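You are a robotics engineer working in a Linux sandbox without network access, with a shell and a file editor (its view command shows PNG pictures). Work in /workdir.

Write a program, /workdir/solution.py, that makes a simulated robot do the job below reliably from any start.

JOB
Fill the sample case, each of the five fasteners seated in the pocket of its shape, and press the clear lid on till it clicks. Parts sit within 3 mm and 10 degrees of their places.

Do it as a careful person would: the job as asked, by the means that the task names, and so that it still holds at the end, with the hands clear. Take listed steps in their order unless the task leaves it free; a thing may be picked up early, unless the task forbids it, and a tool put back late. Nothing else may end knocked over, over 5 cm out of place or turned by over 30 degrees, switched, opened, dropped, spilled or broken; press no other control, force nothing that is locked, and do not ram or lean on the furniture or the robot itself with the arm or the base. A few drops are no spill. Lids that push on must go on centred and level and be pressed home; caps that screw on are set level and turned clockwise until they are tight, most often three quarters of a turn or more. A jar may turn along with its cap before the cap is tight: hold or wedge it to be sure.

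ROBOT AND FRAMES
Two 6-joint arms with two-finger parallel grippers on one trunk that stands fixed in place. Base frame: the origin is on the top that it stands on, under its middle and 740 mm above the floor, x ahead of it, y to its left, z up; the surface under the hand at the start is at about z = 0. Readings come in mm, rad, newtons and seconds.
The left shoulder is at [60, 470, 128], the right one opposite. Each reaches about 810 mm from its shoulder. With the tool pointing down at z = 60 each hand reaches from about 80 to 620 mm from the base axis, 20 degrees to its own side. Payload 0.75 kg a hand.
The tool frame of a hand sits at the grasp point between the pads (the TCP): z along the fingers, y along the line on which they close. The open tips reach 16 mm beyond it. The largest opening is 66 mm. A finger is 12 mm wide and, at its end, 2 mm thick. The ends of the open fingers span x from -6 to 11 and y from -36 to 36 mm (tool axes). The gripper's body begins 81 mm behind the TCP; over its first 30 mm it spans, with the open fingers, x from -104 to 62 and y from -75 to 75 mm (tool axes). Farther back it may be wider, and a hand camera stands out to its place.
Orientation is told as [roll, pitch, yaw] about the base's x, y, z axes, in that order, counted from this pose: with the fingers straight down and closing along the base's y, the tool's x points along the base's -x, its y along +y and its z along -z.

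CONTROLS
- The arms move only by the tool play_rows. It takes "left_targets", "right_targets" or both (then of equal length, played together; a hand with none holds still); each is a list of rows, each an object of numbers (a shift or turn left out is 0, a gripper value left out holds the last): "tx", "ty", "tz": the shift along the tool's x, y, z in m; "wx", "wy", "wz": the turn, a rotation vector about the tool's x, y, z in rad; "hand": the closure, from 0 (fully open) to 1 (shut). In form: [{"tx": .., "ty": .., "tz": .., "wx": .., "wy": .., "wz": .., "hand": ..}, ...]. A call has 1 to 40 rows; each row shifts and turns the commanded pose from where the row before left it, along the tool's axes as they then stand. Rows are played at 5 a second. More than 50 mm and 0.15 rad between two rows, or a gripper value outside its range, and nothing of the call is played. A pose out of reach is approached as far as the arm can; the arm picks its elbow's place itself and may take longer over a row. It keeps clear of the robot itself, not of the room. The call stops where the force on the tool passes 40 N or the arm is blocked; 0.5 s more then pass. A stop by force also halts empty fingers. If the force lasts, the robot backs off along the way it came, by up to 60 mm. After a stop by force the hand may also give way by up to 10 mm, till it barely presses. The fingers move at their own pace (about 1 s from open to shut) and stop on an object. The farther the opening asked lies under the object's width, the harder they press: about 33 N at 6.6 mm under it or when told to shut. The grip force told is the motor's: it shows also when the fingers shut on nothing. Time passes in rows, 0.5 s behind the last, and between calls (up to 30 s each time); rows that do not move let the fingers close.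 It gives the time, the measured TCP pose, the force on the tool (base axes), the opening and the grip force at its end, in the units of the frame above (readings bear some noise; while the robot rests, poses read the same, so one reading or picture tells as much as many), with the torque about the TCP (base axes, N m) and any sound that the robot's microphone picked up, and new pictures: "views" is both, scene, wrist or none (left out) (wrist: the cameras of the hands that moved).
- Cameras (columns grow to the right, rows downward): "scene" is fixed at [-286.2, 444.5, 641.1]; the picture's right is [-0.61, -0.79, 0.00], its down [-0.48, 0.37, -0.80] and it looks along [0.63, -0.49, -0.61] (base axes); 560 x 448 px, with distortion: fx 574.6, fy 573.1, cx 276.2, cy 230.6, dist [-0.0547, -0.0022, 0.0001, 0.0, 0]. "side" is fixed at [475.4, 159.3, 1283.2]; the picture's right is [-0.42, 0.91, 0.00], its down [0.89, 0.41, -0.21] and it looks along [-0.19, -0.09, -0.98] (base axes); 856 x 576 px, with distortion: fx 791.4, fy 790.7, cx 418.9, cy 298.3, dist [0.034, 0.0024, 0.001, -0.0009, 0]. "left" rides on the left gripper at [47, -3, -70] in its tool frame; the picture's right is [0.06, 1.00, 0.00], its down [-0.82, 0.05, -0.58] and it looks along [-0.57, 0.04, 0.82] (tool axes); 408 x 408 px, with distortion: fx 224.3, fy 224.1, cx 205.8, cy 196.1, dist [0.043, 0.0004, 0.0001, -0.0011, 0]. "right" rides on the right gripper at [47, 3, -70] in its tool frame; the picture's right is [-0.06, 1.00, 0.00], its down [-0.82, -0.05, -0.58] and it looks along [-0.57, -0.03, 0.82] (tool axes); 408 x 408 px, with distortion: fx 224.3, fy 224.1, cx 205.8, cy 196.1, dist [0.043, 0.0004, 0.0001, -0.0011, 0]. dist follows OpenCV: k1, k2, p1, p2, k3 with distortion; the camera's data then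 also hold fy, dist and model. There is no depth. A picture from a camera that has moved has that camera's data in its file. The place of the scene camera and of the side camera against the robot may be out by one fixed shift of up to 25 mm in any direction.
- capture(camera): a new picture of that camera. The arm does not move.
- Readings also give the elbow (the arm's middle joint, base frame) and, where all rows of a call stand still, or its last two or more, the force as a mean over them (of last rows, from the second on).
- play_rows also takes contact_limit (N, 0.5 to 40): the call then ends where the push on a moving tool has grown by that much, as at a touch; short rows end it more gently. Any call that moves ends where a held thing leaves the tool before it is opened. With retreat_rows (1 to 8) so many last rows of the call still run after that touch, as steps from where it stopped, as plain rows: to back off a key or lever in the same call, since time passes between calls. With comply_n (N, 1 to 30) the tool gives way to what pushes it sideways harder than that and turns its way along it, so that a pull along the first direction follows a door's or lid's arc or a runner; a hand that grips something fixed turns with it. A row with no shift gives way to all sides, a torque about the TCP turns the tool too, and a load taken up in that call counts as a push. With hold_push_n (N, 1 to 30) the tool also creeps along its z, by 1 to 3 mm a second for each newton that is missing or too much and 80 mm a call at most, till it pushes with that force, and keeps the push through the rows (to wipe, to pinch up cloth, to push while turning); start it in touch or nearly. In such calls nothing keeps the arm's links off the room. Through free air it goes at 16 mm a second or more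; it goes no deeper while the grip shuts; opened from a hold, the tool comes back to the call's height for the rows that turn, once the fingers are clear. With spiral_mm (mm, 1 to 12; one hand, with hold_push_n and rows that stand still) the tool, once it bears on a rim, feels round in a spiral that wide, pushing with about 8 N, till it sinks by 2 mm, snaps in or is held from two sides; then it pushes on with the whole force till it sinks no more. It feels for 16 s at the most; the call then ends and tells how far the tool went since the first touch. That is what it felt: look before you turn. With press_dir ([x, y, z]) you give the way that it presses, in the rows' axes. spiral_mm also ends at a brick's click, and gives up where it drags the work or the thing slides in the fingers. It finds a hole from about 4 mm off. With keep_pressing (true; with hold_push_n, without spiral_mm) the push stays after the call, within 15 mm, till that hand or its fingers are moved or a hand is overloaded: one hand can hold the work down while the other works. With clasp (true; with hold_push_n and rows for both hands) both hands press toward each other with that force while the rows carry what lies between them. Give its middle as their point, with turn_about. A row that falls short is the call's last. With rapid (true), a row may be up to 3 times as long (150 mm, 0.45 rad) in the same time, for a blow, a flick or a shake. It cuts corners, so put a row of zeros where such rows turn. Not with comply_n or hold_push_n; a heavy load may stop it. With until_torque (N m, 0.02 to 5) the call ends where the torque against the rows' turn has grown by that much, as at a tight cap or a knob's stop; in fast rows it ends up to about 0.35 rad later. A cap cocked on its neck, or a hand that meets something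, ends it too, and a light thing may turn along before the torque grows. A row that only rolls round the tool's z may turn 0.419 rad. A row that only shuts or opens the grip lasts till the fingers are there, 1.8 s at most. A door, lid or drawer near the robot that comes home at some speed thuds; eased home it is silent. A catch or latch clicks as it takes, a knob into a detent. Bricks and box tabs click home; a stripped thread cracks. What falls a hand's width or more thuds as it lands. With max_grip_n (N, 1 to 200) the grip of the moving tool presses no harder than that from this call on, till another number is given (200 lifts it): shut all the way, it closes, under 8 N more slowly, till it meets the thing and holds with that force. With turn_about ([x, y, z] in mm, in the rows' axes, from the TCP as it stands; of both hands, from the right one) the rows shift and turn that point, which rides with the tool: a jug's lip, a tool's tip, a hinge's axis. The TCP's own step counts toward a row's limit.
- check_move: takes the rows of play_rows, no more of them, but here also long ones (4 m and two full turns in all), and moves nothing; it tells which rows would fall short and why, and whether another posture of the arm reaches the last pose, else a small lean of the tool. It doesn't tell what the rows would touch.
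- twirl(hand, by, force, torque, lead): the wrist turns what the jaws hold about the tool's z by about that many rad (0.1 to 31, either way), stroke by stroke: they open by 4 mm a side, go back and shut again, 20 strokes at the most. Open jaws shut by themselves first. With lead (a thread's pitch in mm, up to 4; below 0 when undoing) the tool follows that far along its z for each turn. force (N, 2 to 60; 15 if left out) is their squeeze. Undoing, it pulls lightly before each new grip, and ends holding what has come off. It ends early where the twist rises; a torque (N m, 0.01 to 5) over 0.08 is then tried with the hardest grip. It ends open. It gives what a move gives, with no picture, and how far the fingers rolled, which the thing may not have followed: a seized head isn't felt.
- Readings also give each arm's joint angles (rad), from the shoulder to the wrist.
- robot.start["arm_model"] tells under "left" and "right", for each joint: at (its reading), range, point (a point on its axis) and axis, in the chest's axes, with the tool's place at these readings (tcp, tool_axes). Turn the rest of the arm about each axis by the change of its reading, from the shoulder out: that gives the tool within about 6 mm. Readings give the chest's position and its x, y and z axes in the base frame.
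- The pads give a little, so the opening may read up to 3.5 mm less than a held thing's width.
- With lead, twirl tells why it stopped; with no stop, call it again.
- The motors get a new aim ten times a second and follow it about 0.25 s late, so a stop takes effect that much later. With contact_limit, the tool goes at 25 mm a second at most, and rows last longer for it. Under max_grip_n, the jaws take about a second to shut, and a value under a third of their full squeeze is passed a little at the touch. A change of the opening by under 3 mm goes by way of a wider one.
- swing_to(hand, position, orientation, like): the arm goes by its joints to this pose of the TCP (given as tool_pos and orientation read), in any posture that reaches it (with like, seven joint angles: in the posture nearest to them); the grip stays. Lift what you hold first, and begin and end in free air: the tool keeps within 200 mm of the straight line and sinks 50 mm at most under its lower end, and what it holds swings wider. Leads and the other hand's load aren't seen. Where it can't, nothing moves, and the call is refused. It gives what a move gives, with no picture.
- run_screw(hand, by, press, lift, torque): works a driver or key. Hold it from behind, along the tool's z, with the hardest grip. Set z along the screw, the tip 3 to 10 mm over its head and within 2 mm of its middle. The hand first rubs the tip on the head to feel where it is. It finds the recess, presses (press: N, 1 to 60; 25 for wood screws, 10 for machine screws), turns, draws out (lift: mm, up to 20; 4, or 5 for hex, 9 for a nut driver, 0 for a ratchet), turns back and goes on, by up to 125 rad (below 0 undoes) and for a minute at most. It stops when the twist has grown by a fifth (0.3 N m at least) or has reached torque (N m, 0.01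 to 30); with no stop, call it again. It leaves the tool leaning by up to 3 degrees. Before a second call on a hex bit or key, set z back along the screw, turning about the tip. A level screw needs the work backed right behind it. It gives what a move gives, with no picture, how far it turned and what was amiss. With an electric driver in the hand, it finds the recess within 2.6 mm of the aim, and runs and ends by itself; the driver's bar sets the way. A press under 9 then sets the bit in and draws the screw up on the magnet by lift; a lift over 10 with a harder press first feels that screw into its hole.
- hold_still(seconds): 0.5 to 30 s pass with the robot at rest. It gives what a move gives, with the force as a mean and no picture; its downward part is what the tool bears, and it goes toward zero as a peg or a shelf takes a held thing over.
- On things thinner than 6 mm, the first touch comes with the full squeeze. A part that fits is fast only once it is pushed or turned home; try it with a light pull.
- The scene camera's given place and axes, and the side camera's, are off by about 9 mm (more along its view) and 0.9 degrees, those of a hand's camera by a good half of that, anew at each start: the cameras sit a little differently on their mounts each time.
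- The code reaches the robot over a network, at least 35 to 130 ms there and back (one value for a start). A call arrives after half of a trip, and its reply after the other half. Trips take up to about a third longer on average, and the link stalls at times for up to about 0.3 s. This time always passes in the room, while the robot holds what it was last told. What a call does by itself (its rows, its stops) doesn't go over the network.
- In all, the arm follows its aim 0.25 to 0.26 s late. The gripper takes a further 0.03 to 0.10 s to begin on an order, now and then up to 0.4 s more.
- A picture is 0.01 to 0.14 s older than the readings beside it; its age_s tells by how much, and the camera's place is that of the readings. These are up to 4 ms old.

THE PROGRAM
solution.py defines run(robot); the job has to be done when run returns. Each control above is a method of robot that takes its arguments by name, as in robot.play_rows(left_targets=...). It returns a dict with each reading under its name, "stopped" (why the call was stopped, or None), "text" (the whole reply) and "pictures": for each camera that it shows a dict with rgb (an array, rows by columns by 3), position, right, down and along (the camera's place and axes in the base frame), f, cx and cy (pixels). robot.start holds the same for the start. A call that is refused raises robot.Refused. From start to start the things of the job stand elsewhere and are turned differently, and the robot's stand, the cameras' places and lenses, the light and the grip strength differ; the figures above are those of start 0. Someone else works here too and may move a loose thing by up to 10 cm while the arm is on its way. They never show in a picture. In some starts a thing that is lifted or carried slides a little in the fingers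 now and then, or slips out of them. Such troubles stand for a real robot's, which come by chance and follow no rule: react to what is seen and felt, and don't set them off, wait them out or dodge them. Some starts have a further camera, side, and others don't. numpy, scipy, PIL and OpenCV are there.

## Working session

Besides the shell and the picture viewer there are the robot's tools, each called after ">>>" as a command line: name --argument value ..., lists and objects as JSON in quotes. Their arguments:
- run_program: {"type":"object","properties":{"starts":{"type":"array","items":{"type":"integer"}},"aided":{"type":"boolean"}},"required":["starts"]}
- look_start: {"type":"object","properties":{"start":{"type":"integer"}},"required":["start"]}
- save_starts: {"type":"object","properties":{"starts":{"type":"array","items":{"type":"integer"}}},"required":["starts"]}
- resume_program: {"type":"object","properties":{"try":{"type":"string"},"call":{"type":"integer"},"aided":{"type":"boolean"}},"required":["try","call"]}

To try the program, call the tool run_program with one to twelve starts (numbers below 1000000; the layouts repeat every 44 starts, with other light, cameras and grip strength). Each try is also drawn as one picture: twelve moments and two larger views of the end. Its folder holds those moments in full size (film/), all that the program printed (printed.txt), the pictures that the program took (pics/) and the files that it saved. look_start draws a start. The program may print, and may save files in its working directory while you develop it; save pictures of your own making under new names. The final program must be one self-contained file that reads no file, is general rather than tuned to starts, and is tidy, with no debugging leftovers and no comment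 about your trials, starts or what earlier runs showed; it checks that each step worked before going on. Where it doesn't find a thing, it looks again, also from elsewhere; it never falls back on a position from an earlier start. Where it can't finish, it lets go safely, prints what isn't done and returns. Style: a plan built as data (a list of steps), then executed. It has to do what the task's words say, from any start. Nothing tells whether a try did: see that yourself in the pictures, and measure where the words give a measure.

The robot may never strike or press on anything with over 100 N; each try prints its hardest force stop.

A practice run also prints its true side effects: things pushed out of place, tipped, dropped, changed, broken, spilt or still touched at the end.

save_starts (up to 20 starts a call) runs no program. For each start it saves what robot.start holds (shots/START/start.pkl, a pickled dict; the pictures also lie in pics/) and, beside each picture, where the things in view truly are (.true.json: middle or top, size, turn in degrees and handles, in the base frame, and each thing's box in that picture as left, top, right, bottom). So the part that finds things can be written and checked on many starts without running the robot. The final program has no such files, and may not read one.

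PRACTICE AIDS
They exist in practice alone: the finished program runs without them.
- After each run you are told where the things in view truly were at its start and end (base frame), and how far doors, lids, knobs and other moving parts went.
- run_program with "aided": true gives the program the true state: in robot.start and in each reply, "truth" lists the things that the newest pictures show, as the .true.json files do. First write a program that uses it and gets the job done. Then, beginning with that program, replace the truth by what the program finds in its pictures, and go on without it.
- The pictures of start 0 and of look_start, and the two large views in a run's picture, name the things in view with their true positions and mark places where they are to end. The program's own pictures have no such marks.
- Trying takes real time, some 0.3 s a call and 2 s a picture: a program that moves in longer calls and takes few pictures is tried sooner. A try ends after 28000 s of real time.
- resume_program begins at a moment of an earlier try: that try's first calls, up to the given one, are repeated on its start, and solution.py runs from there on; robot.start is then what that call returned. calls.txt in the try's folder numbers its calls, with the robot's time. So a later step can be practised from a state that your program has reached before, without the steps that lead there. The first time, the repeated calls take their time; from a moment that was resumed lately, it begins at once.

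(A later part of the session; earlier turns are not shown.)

```bash
cd /workdir; ls; ls src; wc -l src/*.py; ls runs | tail -5; awk 'length>124 {print FILENAME":"FNR": "length}' src/[a-y]_*.py
```

```text
bak
dev
pics
runs
shots
solution.py
src
start0
view
a_geom.py
b_shot.py
c_fingers.py
d_case.py
e_parts.py
f_lid.py
f_solids.py
g_kin.py
h_world.py
i_arm.py
j_room.py
k_spot.py
l_bench.py
m_grips.py
n_job.py
o_run.py
  158 src/a_geom.py
  138 src/b_shot.py
   67 src/c_fingers.py
  103 src/d_case.py
  107 src/e_parts.py
   41 src/f_lid.py
   26 src/f_solids.py
   66 src/g_kin.py
   65 src/h_world.py
  212 src/i_arm.py
  104 src/j_room.py
  125 src/k_spot.py
  264 src/l_bench.py
  117 src/m_grips.py
  326 src/n_job.py
   36 src/o_run.py
 1955 total
047_start119
047_start120
047_start121
047_start122
047_start123
src/a_geom.py:132: 125
src/d_case.py:33: 129
src/d_case.py:34: 130
src/d_case.py:57: 129
src/e_parts.py:90: 139
src/f_lid.py:29: 127
src/h_world.py:33: 132
src/j_room.py:56: 131
src/j_room.py:58: 130
src/k_spot.py:32: 126
src/k_spot.py:47: 126
src/k_spot.py:75: 135
src/k_spot.py:98: 131
src/l_bench.py:118: 125
src/l_bench.py:164: 128
src/l_bench.py:173: 127
src/l_bench.py:217: 127
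src/m_grips.py:3: 127
src/m_grips.py:14: 135
src/m_grips.py:22: 135
src/m_grips.py:28: 130
src/m_grips.py:46: 131
src/m_grips.py:54: 127
src/m_grips.py:99: 126
src/m_grips.py:111: 125
src/m_grips.py:113: 126
src/n_job.py:82: 125
src/n_job.py:154: 132
src/n_job.py:184: 125
src/n_job.py:189: 125
src/n_job.py:241: 136
src/n_job.py:276: 125
src/o_run.py:36: 132
```

```bash
cd /workdir; cat src/a_*.py src/b_*.py src/c_*.py src/d_*.py
```

```text
from collections import Counter, deque, namedtuple
from contextlib import suppress
from itertools import product

import numpy as np
import cv2
from scipy import linalg, ndimage
from scipy.spatial.transform import Rotation

DEG = np.pi / 180
DOWN = np.diag([-1.0, 1.0, -1.0])
HANDS = ("left", "right")


# ---------------------------------------------------------------- poses (4 x 4 matrices, mm and rad)

def pose(rot=None, pos=None):
    out = np.eye(4)
    if rot is not None:
        out[:3, :3] = rot
    if pos is not None:
        out[:3, 3] = pos
    return out


def shift(x=0.0, y=0.0, z=0.0):
    return pose(None, (x, y, z))


def rotation(vector):
    return cv2.Rodrigues(np.asarray(vector, float))[0]


def turn(x=0.0, y=0.0, z=0.0):
    return pose(rotation((x, y, z)))


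def flat(x, y, yaw=0.0, z=0.0):
    return pose(rotation((0, 0, yaw)), (x, y, z))


def inv(T):
    return pose(T[:3, :3].T, -T[:3, :3].T @ T[:3, 3])


def from_vector(v):
    """Pose from three shifts and a rotation vector."""
    return pose(rotation(v[3:]), v[:3])


def to_vector(T):
    return np.r_[T[:3, 3], Rotation.from_matrix(T[:3, :3]).as_rotvec()]


def apply(T, points):
    return np.asarray(points, float) @ T[:3, :3].T + T[:3, 3]


def adjoint(T):
    """Carries a small motion (shift, turn) from the frame T into its parent frame."""
    x, y, z = T[:3, 3]
    out = np.zeros((6, 6))
    out[:3, :3] = out[3:, 3:] = T[:3, :3]
    out[:3, 3:] = np.array([[0, -z, y], [z, 0, -x], [-y, x, 0]]) @ T[:3, :3]
    return out


def spread(shifts, turns, frame=None):
    """Covariance of a small motion, from standard deviations (mm, degrees) along the axes of a frame."""
    cov = np.diag(np.r_[np.broadcast_to(shifts, 3), np.broadcast_to(turns, 3) * DEG] ** 2)
    return cov if frame is None else adjoint(frame) @ cov @ adjoint(frame).T


def yaw_of(T):
    return np.arctan2(T[1, 0] - T[0, 1], T[0, 0] + T[1, 1])


def tilt_of(T):
    return np.arccos(np.clip(T[2, 2], -1, 1))


def stands(T):
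    """Whether a thing at this pose stands upright on the table."""
    return T[2, 3] < 3 and tilt_of(T) < 3 * DEG


def lowest(T, points):
    return apply(T, points)[:, 2].min()


def twist_between(A, B):
    return np.linalg.norm(to_vector(inv(A) @ B)[3:])


def wrap(angle, period=2 * np.pi):
    return (angle + period / 2) % period - period / 2


def unit(v):
    return v / np.maximum(np.linalg.norm(v, axis=-1, keepdims=True), 1e-9)


def at_height(xy, z):
    xy = np.asarray(xy, float)
    return np.concatenate([xy, np.broadcast_to(z, xy.shape[:-1])[..., None]], -1)


def box_points(*spans):
    return np.stack(np.meshgrid(*(np.linspace(a, b, 2 + int((b - a) / 32)) for a, b in spans)), -1).reshape(-1, 3)


# ---------------------------------------------------------------- convex outlines (anticlockwise)

def oblong(a, b, cut):
    return np.array([(a, cut - b), (a, b - cut), (a - cut, b), (cut - a, b),
                     (-a, b - cut), (-a, cut - b), (cut - a, -b), (a - cut, -b)], float)


def disc(r, n=24):
    t = np.arange(n) * 2 * np.pi / n
    return r * np.c_[np.cos(t), np.sin(t)]


def stadium(a, b):
    t = np.linspace(-np.pi / 2, np.pi / 2, 9)
    half = np.c_[a - b + b * np.cos(t), b * np.sin(t)]
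    return np.r_[half, -half]


def wedge(a, wide, narrow, cut, nick):
    slope = (wide - narrow) / (2 * a)
    half = np.array([(a, narrow - nick), (a - nick, narrow + nick * slope), (cut - a, wide - cut * slope), (-a, wide - cut)])
    return np.r_[half, half[::-1] * (1, -1)]


def footprint(points):
    return cv2.convexHull(np.rint(2 * points[:, :2]).astype(np.int32))[:, 0] / 2


def outside(outline, xy):
    """About how far points lie outside a convex outline; below zero inside it."""
    along = unit(np.roll(outline, -1, 0) - outline)
    normal = np.c_[along[:, 1], -along[:, 0]]
    return (np.asarray(xy)[..., :2] @ normal.T - (outline * normal).sum(1)).max(-1)


def along_outline(outline, spacing, shortest=0.0):
    """Points round an outline, and its direction at each."""
    points, directions = [], []
    for a, b in zip(outline, np.roll(outline, -1, 0)):
        length = np.linalg.norm(b - a)
        if length > shortest:
            n = max(1, int(length / spacing))
            points.append(a + (b - a) * ((np.arange(n) + 0.5) / n)[:, None])
            directions.append(np.tile((b - a) / length, (n, 1)))
    return np.concatenate(points), np.concatenate(directions)


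# ---------------------------------------------------------------- pictures

class Shot:
    """One picture with its lens, the pose of its camera and the pixels that the fingers hide."""

    def __init__(self, picture):
        self.rgb = np.asarray(picture["rgb"], np.float32)
        self.grey = self.rgb.mean(2)
        self.size = np.array(self.grey.shape[::-1])
        self.focal = np.array([picture["f"], picture.get("fy", picture["f"])], float)
        self.centre = np.array([picture["cx"], picture["cy"]], float)
        self.dist = np.array(picture.get("dist", np.zeros(5)), float)
        axes = np.array([picture["right"], picture["down"], picture["along"]], float).T
        self.pose = pose(Rotation.from_matrix(axes).as_matrix(), picture["position"])
        self.hidden = np.zeros(self.grey.shape, bool)

    def project(self, points):
        """Pixels of points in the camera's frame."""
        xy = np.clip(points[..., :2] / np.maximum(points[..., 2:], 1e-3), -2.0, 2.0)
        x, y = xy[..., 0], xy[..., 1]
        k1, k2, p1, p2, k3 = self.dist
        r2 = np.minimum(x * x + y * y, 2.5)
        gain = 1 + r2 * (k1 + r2 * (k2 + r2 * k3))
        bent = np.stack([x * gain + 2 * p1 * x * y + p2 * (r2 + 2 * x * x),
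                         y * gain + p1 * (r2 + 2 * y * y) + 2 * p2 * x * y], -1)
        return bent * self.focal + self.centre

    def rays(self, pixels):
        """Directions in the camera's frame, with a depth of one."""
        bent = (np.asarray(pixels, float).reshape(-1, 1, 2) - self.centre) / self.focal
        return at_height(cv2.undistortPoints(bent, np.eye(3), self.dist)[:, 0], 1.0)

    def on_plane(self, pixels, z):
        """Where the rays of pixels meet the level z of the base frame."""
        rays = self.rays(pixels) @ self.pose[:3, :3].T
        eye = self.pose[:3, 3]
        return eye + rays * ((z - eye[2]) / np.minimum(rays[:, 2:], -0.05))

    def shows(self, pixels, margin=1.0):
        inside = ((pixels >= margin) & (pixels <= self.size - 1 - margin)).all(-1)
        index = np.clip(np.rint(pixels), 0, self.size - 1).astype(int)
        return inside & ~self.hidden[index[..., 1], index[..., 0]]

    def hide(self, points):
        """Marks what lies behind a convex thing, given by points in the camera's frame."""
        mask = np.zeros(self.grey.shape, np.uint8)
        cv2.fillConvexPoly(mask, cv2.convexHull(np.rint(self.project(points)).astype(np.int32)), 1)
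        self.hidden = self.hidden | (cv2.dilate(mask, np.ones((5, 5))) > 0)

    def top_view(self, image, frame, half, step):
        """The image redrawn on the plane z = 0 of a frame (rows along its y), and where that is known."""
        x, y = np.meshgrid(*(np.arange(-h, h + step / 2, step) for h in half))
        pixels = self.project(apply(inv(self.pose) @ frame, at_height(np.stack([x, y], -1), 0.0)))
        return sample(image, pixels), self.shows(pixels)


def sample(image, pixels):
    if pixels.size == 0:
        return np.zeros(pixels.shape[:-1] + image.shape[2:], np.float32)
    rows = pixels.astype(np.float32).reshape(len(pixels), -1, 2)
    values = cv2.remap(image, rows[..., 0], rows[..., 1], cv2.INTER_LINEAR, borderMode=cv2.BORDER_REPLICATE)
    return values.reshape(pixels.shape[:-1] + image.shape[2:])


def profiles(image, pixels, normals, steps, span=1):
    """The image across an edge at each pixel, smoothed along the edge by so many pixels each way."""
    across = pixels[:, None] + steps[None, :, None] * normals[:, None]
    side = (normals[:, ::-1] * (1, -1))[:, None]
    return np.mean([sample(image, across + k * side) for k in range(-span, span + 1)], axis=0)


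def peaks(score, steps, reach):
    """Place and height of each row's peak; of two peaks the one nearer the middle is favoured."""
    top = np.zeros(score.shape, bool)
    top[:, 1:-1] = (score[:, 1:-1] >= score[:, :-2]) & (score[:, 1:-1] > score[:, 2:])
    top &= np.abs(steps) <= reach
    best = np.where(top, score * (1 - 0.5 * (steps / reach) ** 2), -np.inf).argmax(1).clip(1, len(steps) - 2)
    rows = np.arange(len(score))
    a, b, c = score[rows, best - 1], score[rows, best], score[rows, best + 1]
    nudge = 0.5 * (a - c) / np.minimum(a - 2 * b + c, -1e-6)
    return steps[best] + np.clip(nudge, -1, 1) * (steps[1] - steps[0]), np.where(top[rows, best], b, 0.0)


def find_steps(image, pixels, normals, reach, least, span=1):
    """Offsets along the normals at which the image rises most, and whether it rises enough."""
    steps = np.arange(-reach - 2, reach + 2.01, 0.25)
    slope = 4 * ndimage.gaussian_filter1d(profiles(image, pixels, normals, steps, span), 2.5, axis=1, order=1)
    offset, height = peaks(slope, steps, reach)
    return offset, height > least


def image_normals(shot, T, points, directions, outward):
    """Pixels of edge points, and the edges' normals in the picture, on the side of the outward vectors."""
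    pixels = shot.project(apply(T, points))
    along = unit(shot.project(apply(T, points + 0.1 * directions)) - pixels)
    normals = along[:, ::-1] * (1, -1)
    side = ((shot.project(apply(T, points + 0.1 * outward)) - pixels) * normals).sum(1)
    return pixels, normals * np.where(side < 0, -1, 1)[:, None]


class Fit:
    """A fitted pose, with its covariance (in its own frame), how many edge points bear it out, and how closely."""

    def __init__(self, T, cov, errors, sought):
        self.T, self.cov, self.good = T, cov, int((np.abs(errors) < 0.8).sum())
        self.share = self.good / max(sought, 1)
        self.closeness = (1 / (1 + (errors / 0.4) ** 2)).sum() / max(sought, 1)


def fit_pose(views, guess, cov, reaches, start=None, noise=1.0):
    """Fits a model's pose in the camera's frame to edges, against a guess with a covariance.

    A view is (shot, match), where match(shot, T, reach) gives model points, their edges' normals,
    the pixels found and which were found. Blur may swell the edges of each view by a part of a pixel.
    """
    T, swells = guess if start is None else start, np.zeros(len(views))
    prior = linalg.block_diag(np.linalg.inv(cov), np.eye(len(views)) / 0.4 ** 2)
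    for reach in reaches:
        found = [(shot, *match(shot, T, reach)) for shot, match in views]
        sought = sum(len(item[-1]) for item in found)
        scale = max(0.35 * reach, 0.5)
        for _ in range(3):
            rows, errors = [], []
            for own, (shot, points, normals, pixels, ok) in zip(np.eye(len(views)), found):
                points, normals = points[ok], normals[ok]
                here = shot.project(apply(T, points))
                slopes = np.stack([((shot.project(apply(T, points + 0.01 * axis)) - here) * normals).sum(1)
                                   for axis in np.eye(3)], 1) / 0.01
                rows.append(np.c_[slopes, np.cross(points, slopes), np.tile(own, (len(points), 1))])
                errors.append(((pixels[ok] - here) * normals).sum(1) - own @ swells)
            rows, errors = np.concatenate(rows), np.concatenate(errors)
            weights = 1 / (1 + (errors / scale) ** 2) ** 2 / (noise * max(1.0, scale)) ** 2
            info = prior + rows.T @ (rows * weights[:, None])
            change = np.linalg.solve(info, rows.T @ (weights * errors) - prior @ np.r_[to_vector(inv(guess) @ T), swells])
            T, swells = T @ from_vector(change[:6]), swells + change[6:]
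    return Fit(T, np.linalg.inv(info)[:6, :6], errors, sought)


# ---------------------------------------------------------------- the fingers as their camera sees them

TIP_Z = 16.0
PAD_X = 3.8
# The outline of a finger: where each edge starts (y from the pad), its way, its outer side and its length.
FINGER_EDGES = (((-1.1, -0.1, TIP_Z), (1.0, 0.0, 0.0), (0.0, -1.0, 0.0), 9.5),
                ((-1.1, -0.1, TIP_Z), (-0.367, 0.103, -1.0), (-0.3, -1.0, 0.0), 48.0),
                ((8.7, 2.2, TIP_Z), (0.202, 0.429, -1.0), (1.0, 0.0, 0.4), 34.0))


def finger_edges(opening):
    points, directions, outward = [], [], []
    for side in (-1, 1):
        mirror = np.array([1, side, 1])
        for start, way, out, length in FINGER_EDGES:
            steps = np.arange(1.5, length - 1, 1.2)[:, None]
            points.append((np.add(start, (0, opening / 2, 0)) + steps * way) * mirror)
            directions.append(np.tile(unit(mirror * way), (len(steps), 1)))
            outward.append(np.tile(mirror * out, (len(steps), 1)))
    return [np.concatenate(v) for v in (points, directions, outward)]


def finger_mask(shot, tool, opening, margin=3):
    """The pixels that the fingers hide; tool is the tool's pose in the camera's frame."""
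    mask = np.zeros(shot.grey.shape, np.uint8)
    _, (inner, inner_way, _, _), (outer, outer_way, _, _) = FINGER_EDGES
    steps = np.linspace(0, 62, 12)[:, None]
    border = np.r_[(outer + 0.62 * steps * outer_way)[::-1], [(8.8, -0.1, TIP_Z)], inner + steps * inner_way]
    for side in (-1, 1):
        pixels = shot.project(apply(tool, (border + (0, opening / 2, 0)) * (1, side, 1)))
        far = shot.centre[0] + side * 2000
        pixels = np.r_[pixels, [(pixels[-1, 0], 2000), (far, 2000), (far, pixels[0, 1])]]
        cv2.fillPoly(mask, [np.rint(pixels).astype(np.int32)], 1)
    return cv2.dilate(mask, cv2.getStructuringElement(cv2.MORPH_ELLIPSE, (2 * margin + 1,) * 2)) > 0


def calibrate_mount(looks, given):
    """The tool's pose in the camera's frame, from pictures of the fingers: (shot, opening) pairs."""
    shifts = np.stack(np.meshgrid(*[np.arange(-20, 20.1, 1.5)] * 3), -1).reshape(-1, 3)
    score, views = 0, []
    for shot, opening in looks:
        points, directions, outward = finger_edges(opening)
        near = np.flatnonzero(points[:, 2] > -10)[::2]
        _, normals = image_normals(shot, given, points[near], directions[near], outward[near])
        pixels = shot.project(apply(given, points[near] + shifts[:, None]))
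        light = np.log(cv2.GaussianBlur(shot.grey, (0, 0), 1.0) + 10)
        score = score + np.minimum(sample(light, pixels + 2 * normals) - sample(light, pixels - 2 * normals), 0.2).mean(1)

        def match(shot, T, reach, edges=(points, directions, outward)):
            pixels, normals = image_normals(shot, T, *edges)
            seen = shot.shows(pixels, reach + 2)
            offset, ok = find_steps(shot.grey, pixels[seen], normals[seen], reach, 4.0)
            return edges[0][seen], normals[seen], pixels[seen] + offset[:, None] * normals[seen], ok

        views.append((shot, match))
    cov, starts = spread((3.5, 3.5, 6.5), 0.4, inv(given)), []
    for candidate in shifts[np.argsort(-score)[:1000]]:
        if all(np.linalg.norm(candidate - other) > 4 for other in starts):
            starts.append(candidate)

    def best_from(poses):
        return max((fit_pose(views, given, cov, (5, 4, 3, 2), T, noise=0.6) for T in poses), key=lambda fit: fit.good)

    rough = best_from(given @ shift(*start) for start in starts[:8]).T
    return best_from(rough @ shift(0.3 * along, 0.0, along) for along in np.arange(-7.5, 7.6, 1.5))


# ---------------------------------------------------------------- the sample case (origin: middle of its underside)

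PLATE_TOP, POCKET_FLOOR, BAND_TOP, EDGE_TOP, CASE_TOP = 8.55, 15.0, 15.95, 19.85, 21.4
PLATE = oblong(99.4, 58.2, 2.0)
BLOCK = oblong(92.8, 51.85, 2.0)
POCKETS = {
    "buckle": ((-62.0, 26.0), oblong(25.5, 16.45, 3.6)),
    "cube": ((62.0, 26.0), oblong(9.95, 9.95, 2.1)),
    "two-hole": ((-62.0, -26.0), stadium(18.4, 10.45)),
    "ball": ((0.0, -26.0), disc(10.1)),
    "wheel": ((62.0, -26.0), wedge(17.5, 15.15, 6.95, 3.4, 2.0)),
}
PRINT_MIDDLE, PRINT_HALF = (3.0, 26.0), (27.0, 16.0)


def sighted(eye, xy, z, level):
    """Where the lines from the eye through points at a height meet another level."""
    return eye[:2] + (xy - eye[:2]) * (level - eye[2]) / (z - eye[2])


def edge_set(xy, along, z, bright, keep):
    """Points of an edge, its directions there and vectors to its brighter side."""
    return [v[keep] for v in (at_height(xy, z), at_height(along, 0.0), np.broadcast_to(bright, (len(xy), 3)))]


def pocket_edges(eye, names):
    """The edges of empty pockets that show from the eye."""
    for name in names:
        outline = POCKETS[name][1] + POCKETS[name][0]
        xy, along = along_outline(outline, 2.0)
        inward = at_height(along[:, ::-1] * (-1, 1), 0.0)
        wall_shows = ((eye[:2] - xy) * inward[:, :2]).sum(1) > 0
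        yield edge_set(xy, along, BAND_TOP, inward, wall_shows & (outside(outline, sighted(eye, xy, BAND_TOP, EDGE_TOP)) < -0.3))
        yield edge_set(xy, along, EDGE_TOP, inward, ~wall_shows & (outside(outline, sighted(eye, xy, EDGE_TOP, BAND_TOP)) < -0.3))


def border_edges(eye):
    """The edges of the block and of the plate under it that show from the eye."""
    xy, along = along_outline(BLOCK, 4.0, 5.0)
    out = at_height(along[:, ::-1] * (1, -1), 0.0)
    facing = ((eye[:2] - xy) * out[:, :2]).sum(1) / (eye[2] - BAND_TOP)
    yield edge_set(xy, along, EDGE_TOP, out, (facing < 0) & (outside(PLATE, sighted(eye, xy, EDGE_TOP, PLATE_TOP)) > 1.0))
    yield edge_set(xy, along, BAND_TOP, (0, 0, -1), facing > 0.3)
    yield edge_set(xy, along, PLATE_TOP, (0, 0, 1), facing > 0.3)
    xy, along = along_outline(PLATE, 4.0, 5.0)
    out = at_height(along[:, ::-1] * (1, -1), 0.0)
    facing = ((eye[:2] - xy) * out[:, :2]).sum(1) > 0
    yield edge_set(xy, along, PLATE_TOP, out, ~facing & (outside(BLOCK, sighted(eye, xy, PLATE_TOP, EDGE_TOP)) > 1.0))


def edge_matcher(edges, covered, least, span):
    """Matches the edges that show from an eye; covered marks pixels where other things are in the way."""

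    def match(shot, T, reach):
        points, directions, bright = (np.concatenate(v) for v in zip(*edges(inv(T)[:3, 3])))
        pixels, normals = image_normals(shot, T, points, directions, bright)
        seen = shot.shows(pixels + reach * normals, 2) & shot.shows(pixels - reach * normals, 2) & (sample(covered, pixels) == 0)
        points, pixels, normals = points[seen], pixels[seen], normals[seen]
        offset, ok = find_steps(shot.grey, pixels, normals, reach, least, span)
        return points, normals, pixels + offset[:, None] * normals, ok

    return match


def brightness(shot, around):
    """From -1 for things as dark as the case to +1 for the table around a pose and for the fasteners."""
    value = shot.rgb.max(2)
    view, known = shot.top_view(value, around, (170, 130), 8.0)
    level = np.percentile(view[known], 80) if known.sum() > 20 else np.median(value)
    return np.tanh((np.log(value + 1) - np.log(0.62 * level + 1)) / 0.15).astype(np.float32)


def search_case(shot, around, half, yaws, step=2.0):
    """The pose on the table near a given one that looks most like the case, and its score up to 1."""
    x, y = np.meshgrid(np.arange(-112, 112.1, step), np.arange(-72, 72.1, step))
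    xy = np.stack([x, y], -1)
    pattern = np.where(outside(BLOCK, xy) < 0, -1.0, np.where(outside(PLATE, xy) > 3, 1.0, 0.0))
    pattern[(np.abs(xy - PRINT_MIDDLE) < PRINT_HALF).all(-1)] = 0
    for middle, outline in POCKETS.values():
        pattern[outside(outline + middle, xy) < 0] = 3.0
    pattern = pattern.astype(np.float32)
    image, best = brightness(shot, around), (-np.inf, None)
    half = np.ceil(np.divide(half, step)) * step
    for yaw in yaws:
        frame = around @ turn(z=yaw)
        view, known = shot.top_view(image, frame @ shift(z=EDGE_TOP), half + (112, 72), step)
        score = cv2.matchTemplate(view * known, pattern, cv2.TM_CCORR) / np.abs(pattern).sum()
        row, column = np.unravel_index(score.argmax(), score.shape)
        if score.max() > best[0]:
            best = score.max(), frame @ shift(column * step - half[0], row * step - half[1])
    return best[1], best[0]


def fit_case(shot, guess, cov, start, pockets, covered, filling):
    """Fits the case's pose in the camera's frame: from the start, and as led by its pockets and their filling alone."""
    inner = [(shot, match) for match in filling]
    if pockets:
        inner.append((shot, edge_matcher(lambda eye: pocket_edges(eye, pockets), covered, 3.5, 1)))
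    whole = inner + [(shot, edge_matcher(border_edges, covered, 2.0, 3))]
    led = fit_pose(inner, guess, cov, (8, 6, 4), start)
    return max((fit_pose(whole, guess, cov, (5, 3, 2), T) for T in (start, led.T)), key=lambda fit: fit.good)
```

```bash
cd /workdir; cat src/e_*.py src/f_*.py src/g_*.py src/h_*.py
```

```text
# ---------------------------------------------------------------- the fasteners (origin: middle of the underside)

def inset(outline, by):
    along = unit(np.roll(outline, -1, 0) - outline)
    after = along[:, ::-1] * (-1, 1)
    before = np.roll(after, 1, 0)
    return outline + by * (before + after) / (1 + (before * after).sum(1, keepdims=True))


def prism(outline, low, high, under, over):
    """The corners of an outline drawn up from low to high, with a chamfer under and over it."""
    layers = ((low, under), (low + under, 0.0), (high - over, 0.0), (high, over))
    return np.concatenate([at_height(inset(outline, by), z) for z, by in layers])


def globe(radius, middle, low, high):
    heights = middle + radius * np.sin(np.linspace(*np.arcsin((np.array([low, high]) - middle) / radius), 12))
    return np.concatenate([at_height(disc(np.sqrt(radius ** 2 - (z - middle) ** 2), 36), z) for z in heights])


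class Part:
    """A fastener: its hue, its convex pieces, the angle by which it repeats, and the turns by which it may topple."""

    def __init__(self, colour, pieces, period, notch=0.0, topples=()):
        self.colour, self.pieces, self.period, self.notch = np.array(colour, float), pieces, period, notch
        self.corners = np.concatenate(pieces)
        self.size = np.ptp(self.corners, axis=0)
        self.rests = [np.eye(4)] + [shift(z=-apply(T, self.corners)[:, 2].min()) @ T for T in topples]


PARTS = {
    "buckle": Part((48, 74, 150), [prism(oblong(24.9, 15.92, 3.0), 0, 13.0, 1.3, 0.7)], np.pi, 8.5),
    "wheel": Part((68, 126, 81), [prism(wedge(16.7, 14.35, 6.3, 3.1, 1.65), 0, 14.0, 1.4, 0.1)], 2 * np.pi),
    "two-hole": Part((205, 165, 40), [prism(stadium(17.9, 9.95), 0, 14.0, 1.6, 1.0)], np.pi),
    "cube": Part((215, 105, 45), [prism(oblong(9.48, 9.48, 1.6), 0, 16.9, 1.4, 1.0),
                                  prism(oblong(5.2, 5.2, 1.5), 16.0, 21.3, 0.0, 0.4)], np.pi / 2,
                 topples=[turn(y=90 * DEG), turn(y=90 * DEG) @ turn(z=45 * DEG)]),
    "ball": Part((175, 58, 56), [globe(9.48, 9.0, 0.0, 17.3), prism(disc(4.7), 16.0, 21.5, 0.0, 0.4)], 0.0,
                 topples=[turn(y=114 * DEG), turn(y=75 * DEG)]),
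}
SUNK = CASE_TOP - POCKET_FLOOR + 0.5


def balanced(shot, around):
    """The picture with the table near a pose as neutral grey of brightness one."""
    view, known = shot.top_view(shot.rgb, around, (200, 200), 10.0)
    table = view[known] if known.sum() > 40 else shot.rgb[~shot.hidden]
    table = table[table.min(1) >= np.percentile(table.min(1), 60)]
    return shot.rgb / np.maximum(np.median(table, axis=0), 1.0).astype(np.float32)


def tint(image, colour):
    """How much of a colour each pixel of a balanced picture holds; grey, light or dark, holds none."""
    return image @ unit(colour - colour.mean()).astype(np.float32)


def silhouette(part, shot, T, spacing=1.5):
    """Points on a part's outline as the camera sees it, with their pixels and the outward normals there."""
    hulls = []
    for piece in part.pieces:
        pixels = shot.project(apply(T, piece))
        index = cv2.convexHull(pixels.astype(np.float32), returnPoints=False)[:, 0]
        hulls.append((piece[index], pixels[index]))
    found = []
    for corners, pixels in hulls:
        sides = np.roll(pixels, -1, 0) - pixels
        ends = np.r_[0, np.cumsum(np.linalg.norm(sides, axis=1))]
        places = np.arange(0, ends[-1], spacing)
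        side = np.searchsorted(ends, places, "right") - 1
        share = ((places - ends[side]) / np.diff(ends)[side])[:, None]
        points = corners[side] + share * (np.roll(corners, -1, 0) - corners)[side]
        seen = shot.project(apply(T, points))
        keep = np.abs(points[:, 0]) >= part.notch * (np.abs(points[:, 1]) > 10)
        for _, other in hulls:
            if other is not pixels:
                keep &= outside(other, seen) > 1.0
        found.append((points[keep], seen[keep], (unit(sides)[side, ::-1] * (1, -1))[keep]))
    return [np.concatenate(v) for v in zip(*found)]


def part_matcher(part, image, sunk):
    """Matches a part's outline, above the depth that it is sunk by, to where its colour ends."""
    colour, pale = tint(image, part.colour), np.linalg.norm(part.colour - part.colour.mean()) / 540
    rough = pale * np.tanh(cv2.GaussianBlur(colour, (0, 0), 0.7) / pale)

    def match(shot, T, reach):
        points, pixels, normals = silhouette(part, shot, T)
        seen = shot.shows(pixels, 2) & shot.shows(pixels + 2 * normals, 2) & (points[:, 2] >= sunk)
        points, pixels, normals = points[seen], pixels[seen], normals[seen]
        offset, ok = find_steps(-rough, pixels, normals, reach, 0.009) if reach > 4 else find_steps(-colour, pixels, normals, reach, 0.014)
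        found = pixels + offset[:, None] * normals
        return points, normals, found, ok & shot.shows(found)

    return match


def filling_matcher(name, place, image):
    """Matches a seated fastener as a mark on the case."""
    own = part_matcher(PARTS[name], image, SUNK)

    def match(shot, T, reach):
        points, *rest = own(shot, T @ place, reach)
        return [values[::3] for values in (apply(place, points), *rest)]

    return match


# ---------------------------------------------------------------- the lid (origin: middle of its lower rim)

LID = oblong(96.8, 55.4, 2.0)
LID_TOP, HANDLE_TOP, RIM = 35.2, 50.7, 2.5
HANDLE = Part((60, 60, 60), [prism(oblong(23.8, 6.83, 1.3), LID_TOP, HANDLE_TOP, 0.3, 1.9)], np.pi)
RIM_LEVELS = (4.9, 33.2)


def find_lines(image, pixels, normals, widths, reach, least):
    """Offsets along the normals of bright lines of about these widths, and whether they stand out enough."""
    steps = np.arange(-reach - 1, reach + 1.01, 0.25)
    apart = normals * np.maximum(0.5 * widths + 1.2, 2.0)[:, None]
    near = normals * (0.22 * widths)[:, None]
    line = (profiles(image, pixels + near, normals, steps) + profiles(image, pixels - near, normals, steps)) / 2
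    beside = np.maximum(profiles(image, pixels + apart, normals, steps), profiles(image, pixels - apart, normals, steps))
    offset, height = peaks(ndimage.gaussian_filter1d(line - beside, 2.0, axis=1), steps, reach)
    return offset, height > least


def lid_matcher(shot):
    light = 100 * np.log(shot.grey + 10)

    def match(shot, T, reach):
        points, pixels, normals = silhouette(HANDLE, shot, T)
        offset, ok = find_steps(shot.grey, pixels, normals, reach, 4.0)
        found = [(points, normals, pixels, offset, ok)]
        xy, along = along_outline(LID, 4.0, 5.0)
        out = at_height(along[:, ::-1] * (1, -1), 0.0)
        lines = [(at_height(xy, z), *image_normals(shot, T, at_height(xy, z), at_height(along, 0.0), out)) for z in RIM_LEVELS]
        gap = np.abs(((lines[0][1] - lines[1][1]) * lines[1][2]).sum(1))
        for points, pixels, normals in lines:
            widths = 1.2 * RIM * shot.focal[0] / np.maximum(apply(T, points)[:, 2], 30.0)
            offset, ok = find_lines(light, pixels, normals, widths, reach, 3.0)
            found.append([v[gap > widths + 3] for v in (points, normals, pixels, offset, ok)])
        points, normals, pixels, offset, ok = (np.concatenate(v) for v in zip(*found))
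        seen = shot.shows(pixels + 4 * normals, 2) & shot.shows(pixels - 4 * normals, 2)
        return points[seen], normals[seen], (pixels + offset[:, None] * normals)[seen], ok[seen]

    return match


# ---------------------------------------------------------------- all things as obstacles and as loads

def outermost(points):
    """The few points that stand out farthest, all round."""
    return points[np.unique((points @ box_points(*[(-16, 16)] * 3).T).argmax(0))]


def slab(outline, top):
    return np.concatenate([at_height(np.r_[outline, along_outline(outline, 25.0, 5.0)[0]], z) for z in (0.0, top)])


SOLIDS = {name: [outermost(part.corners)] for name, part in PARTS.items()}
SOLIDS["case"] = [slab(PLATE, CASE_TOP)]
SOLIDS["lid"] = [slab(LID, LID_TOP), outermost(HANDLE.corners)]
HULLS = {name: solids[0] for name, solids in SOLIDS.items()}
# The convex pieces of each load that hide or blur what lies behind them.
SCREENS = {name: [part.corners] for name, part in PARTS.items()}
SCREENS["lid"] = [HANDLE.corners] + [box_points(x, y, (0, LID_TOP)) for x, y in (
    ((-97, 97), (51, 56)), ((-97, 97), (-56, -51)), ((92.5, 97), (-56, 56)), ((-97, -92.5), (-56, 56)))]


def raised(name, T):
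    """Whether a thing at this pose lies on another."""
    return lowest(T, HULLS[name]) > 6


# ---------------------------------------------------------------- the arms' kinematics

JOINTS = [0, 1, 3, 4, 5, 6]


def tool_reading(reply, hand):
    return pose(Rotation.from_euler("xyz", reply[hand + "_orientation"]).as_matrix() @ DOWN, reply[hand + "_tool_pos"])


class Chain:
    """Waist, shoulder, elbow and a wrist whose three axes meet, laid out with all joints at zero."""

    def __init__(self, start, hand):
        model = start["arm_model"][hand]
        self.limits = np.array(model["range"])[JOINTS]
        self.axes = unit(np.array(model["axis"])[JOINTS])
        self.points = np.array(model["point"])[JOINTS] + np.subtract(start[hand + "_tool_pos"], model["tcp"])
        self.tool = tool_reading(start, hand)
        frames = self.frames(-np.array(model["at"])[JOINTS])
        self.axes = np.array([f[:3, :3] @ a for f, a in zip(frames, self.axes)])
        self.points = np.array([apply(f, p) for f, p in zip(frames, self.points)])
        self.tool = frames[-1] @ self.tool
        self.shoulder = self.points[1]
        self.wrist_in_tool = apply(inv(self.tool), self.points[4])

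    def frames(self, q):
        out, T = [], np.eye(4)
        for axis, point, angle in zip(self.axes, self.points, q):
            rot = rotation(axis * angle)
            T = T @ pose(rot, point - rot @ point)
            out.append(T)
        return out

    def forward(self, q):
        return self.frames(q)[-1] @ self.tool

    def jacobian(self, q):
        """The tool's shift and turn (base axes) for a turn of each joint."""
        frames = self.frames(q)
        axes = np.array([f[:3, :3] @ a for f, a in zip(frames, self.axes)])
        points = np.array([apply(f, p) for f, p in zip(frames, self.points)])
        return np.r_[np.cross(axes, (frames[-1] @ self.tool)[:3, 3] - points).T, axes.T]

    def inverse(self, T):
        """The joints for a tool pose, elbow up and wrist bent down; None where the arm is too short."""
        upper, fore = self.points[2] - self.shoulder, self.points[4] - self.points[2]
        reach = apply(T, self.wrist_in_tool) - self.shoulder
        a, b, c = np.linalg.norm([upper, fore, reach], axis=1)
        if not abs(a - b) + 1 < c < a + b - 0.01:
            return None
        rise = np.arcsin(reach[2] / c)
        upper_rise = rise + np.arccos((a * a + c * c - b * b) / (2 * a * c))
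        fore_rise = rise - np.arccos((b * b + c * c - a * a) / (2 * b * c))
        ahead = np.cross(self.axes[1], (0, 0, 1))
        q = np.zeros(6)
        q[0] = self.axes[0, 2] * wrap(np.arctan2(reach[1], reach[0]) - np.arctan2(ahead[1], ahead[0]))
        q[1] = np.arctan2(upper[2], upper @ ahead) - upper_rise
        q[2] = wrap(np.arctan2(fore[2], fore @ ahead) - fore_rise - q[1])
        basis = np.array([self.axes[3], self.axes[4], np.cross(self.axes[3], self.axes[4])])
        m = basis @ self.frames(q[:3])[-1][:3, :3].T @ T[:3, :3] @ self.tool[:3, :3].T @ basis.T
        q[3] = np.arctan2(m[1, 0], -m[2, 0])
        q[4] = np.arccos(np.clip(m[0, 0], -1, 1))
        q[5] = np.arctan2(m[0, 1], m[0, 2]) * np.sign(self.axes[5] @ self.axes[3])
        return q


# ---------------------------------------------------------------- where the hands and the things truly are

class World:
    """A Kalman filter over what each arm's readings are out by, and over the poses of the things on the table.

    An arm's errors are an offset of each joint, a small motion of its tool and one of its foot.
    """

    def __init__(self, chains, things):
        self.chains = chains
        self.slots = {hand: slice(18 * i, 18 * i + 18) for i, hand in enumerate(HANDS)}
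        self.slots.update({name: slice(36 + 6 * i, 42 + 6 * i) for i, name in enumerate(things)})
        arm = np.r_[np.array([1.0, 0.5, 0.5, 2.5, 1.5, 2.0]) * DEG, 0.5, 0.3, 0.7, np.full(3, 0.2 * DEG),
                    1.0, 1.0, 2.0, np.full(3, 0.15 * DEG)]
        self.errors = {hand: np.zeros(18) for hand in HANDS}
        self.cov = np.diag(np.r_[arm, arm, np.ones(6 * len(things))] ** 2)
        self.poses = {}

    def true_tool(self, hand, joints, errors=None):
        errors = self.errors[hand] if errors is None else errors
        chain = self.chains[hand]
        foot = shift(*chain.shoulder) @ from_vector(errors[12:]) @ shift(*-chain.shoulder)
        return foot @ chain.forward(joints + errors[:6]) @ from_vector(errors[6:12])

    def joints_for(self, hand, tool):
        """The joint readings at which the tool truly has this pose."""
        errors, chain = self.errors[hand], self.chains[hand]
        foot = shift(*chain.shoulder) @ from_vector(errors[12:]) @ shift(*-chain.shoulder)
        joints = chain.inverse(inv(foot) @ tool @ inv(from_vector(errors[6:12])))
        return None if joints is None else joints - errors[:6]

    def put(self, name, T, slide=15.0, twist=10.0):
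        """Sets a thing down at a pose, with so much doubt (mm, degrees); unless it stands, its height and tilt are in doubt too."""
        slot, (rise, tilt) = self.slots[name], (0.2, 0.1) if stands(T) else (4.0, 10.0)
        self.poses[name] = T
        self.cov[slot, :] = self.cov[:, slot] = 0
        self.cov[slot, slot] = spread((slide, slide, rise), (tilt, tilt, twist), pose(T[:3, :3].T))

    def loosen(self, name, slide, twist):
        """Allows for a thing having been nudged."""
        self.cov[self.slots[name], self.slots[name]] += spread((slide, slide, 0.0), (0.0, 0.0, twist))

    def expect(self, name, hand, joints, mount):
        """The thing's pose as the hand's camera should see it, its covariance, and how it hangs on the state."""
        def seen(errors):
            return mount @ inv(self.true_tool(hand, joints, errors)) @ self.poses[name]

        guess = seen(self.errors[hand])
        slopes = np.zeros((6, len(self.cov)))
        slopes[:, self.slots[name]] = np.eye(6)
        slopes[:, self.slots[hand]] = np.array([to_vector(inv(guess) @ seen(self.errors[hand] + step)) / 1e-5
                                                for step in 1e-5 * np.eye(18)]).T
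        return guess, slopes @ self.cov @ slopes.T + spread(0.3, 0.12, inv(guess)), slopes

    def learn(self, expected, fit):
        guess, cov, slopes = expected
        gain = self.cov @ slopes.T @ np.linalg.inv(cov)
        change = gain @ to_vector(inv(guess) @ fit.T)
        self.cov = self.cov - gain @ (cov - fit.cov) @ gain.T
        for hand in HANDS:
            self.errors[hand] = self.errors[hand] + change[self.slots[hand]]
        for name, T in self.poses.items():
            self.poses[name] = T @ from_vector(change[self.slots[name]])
```

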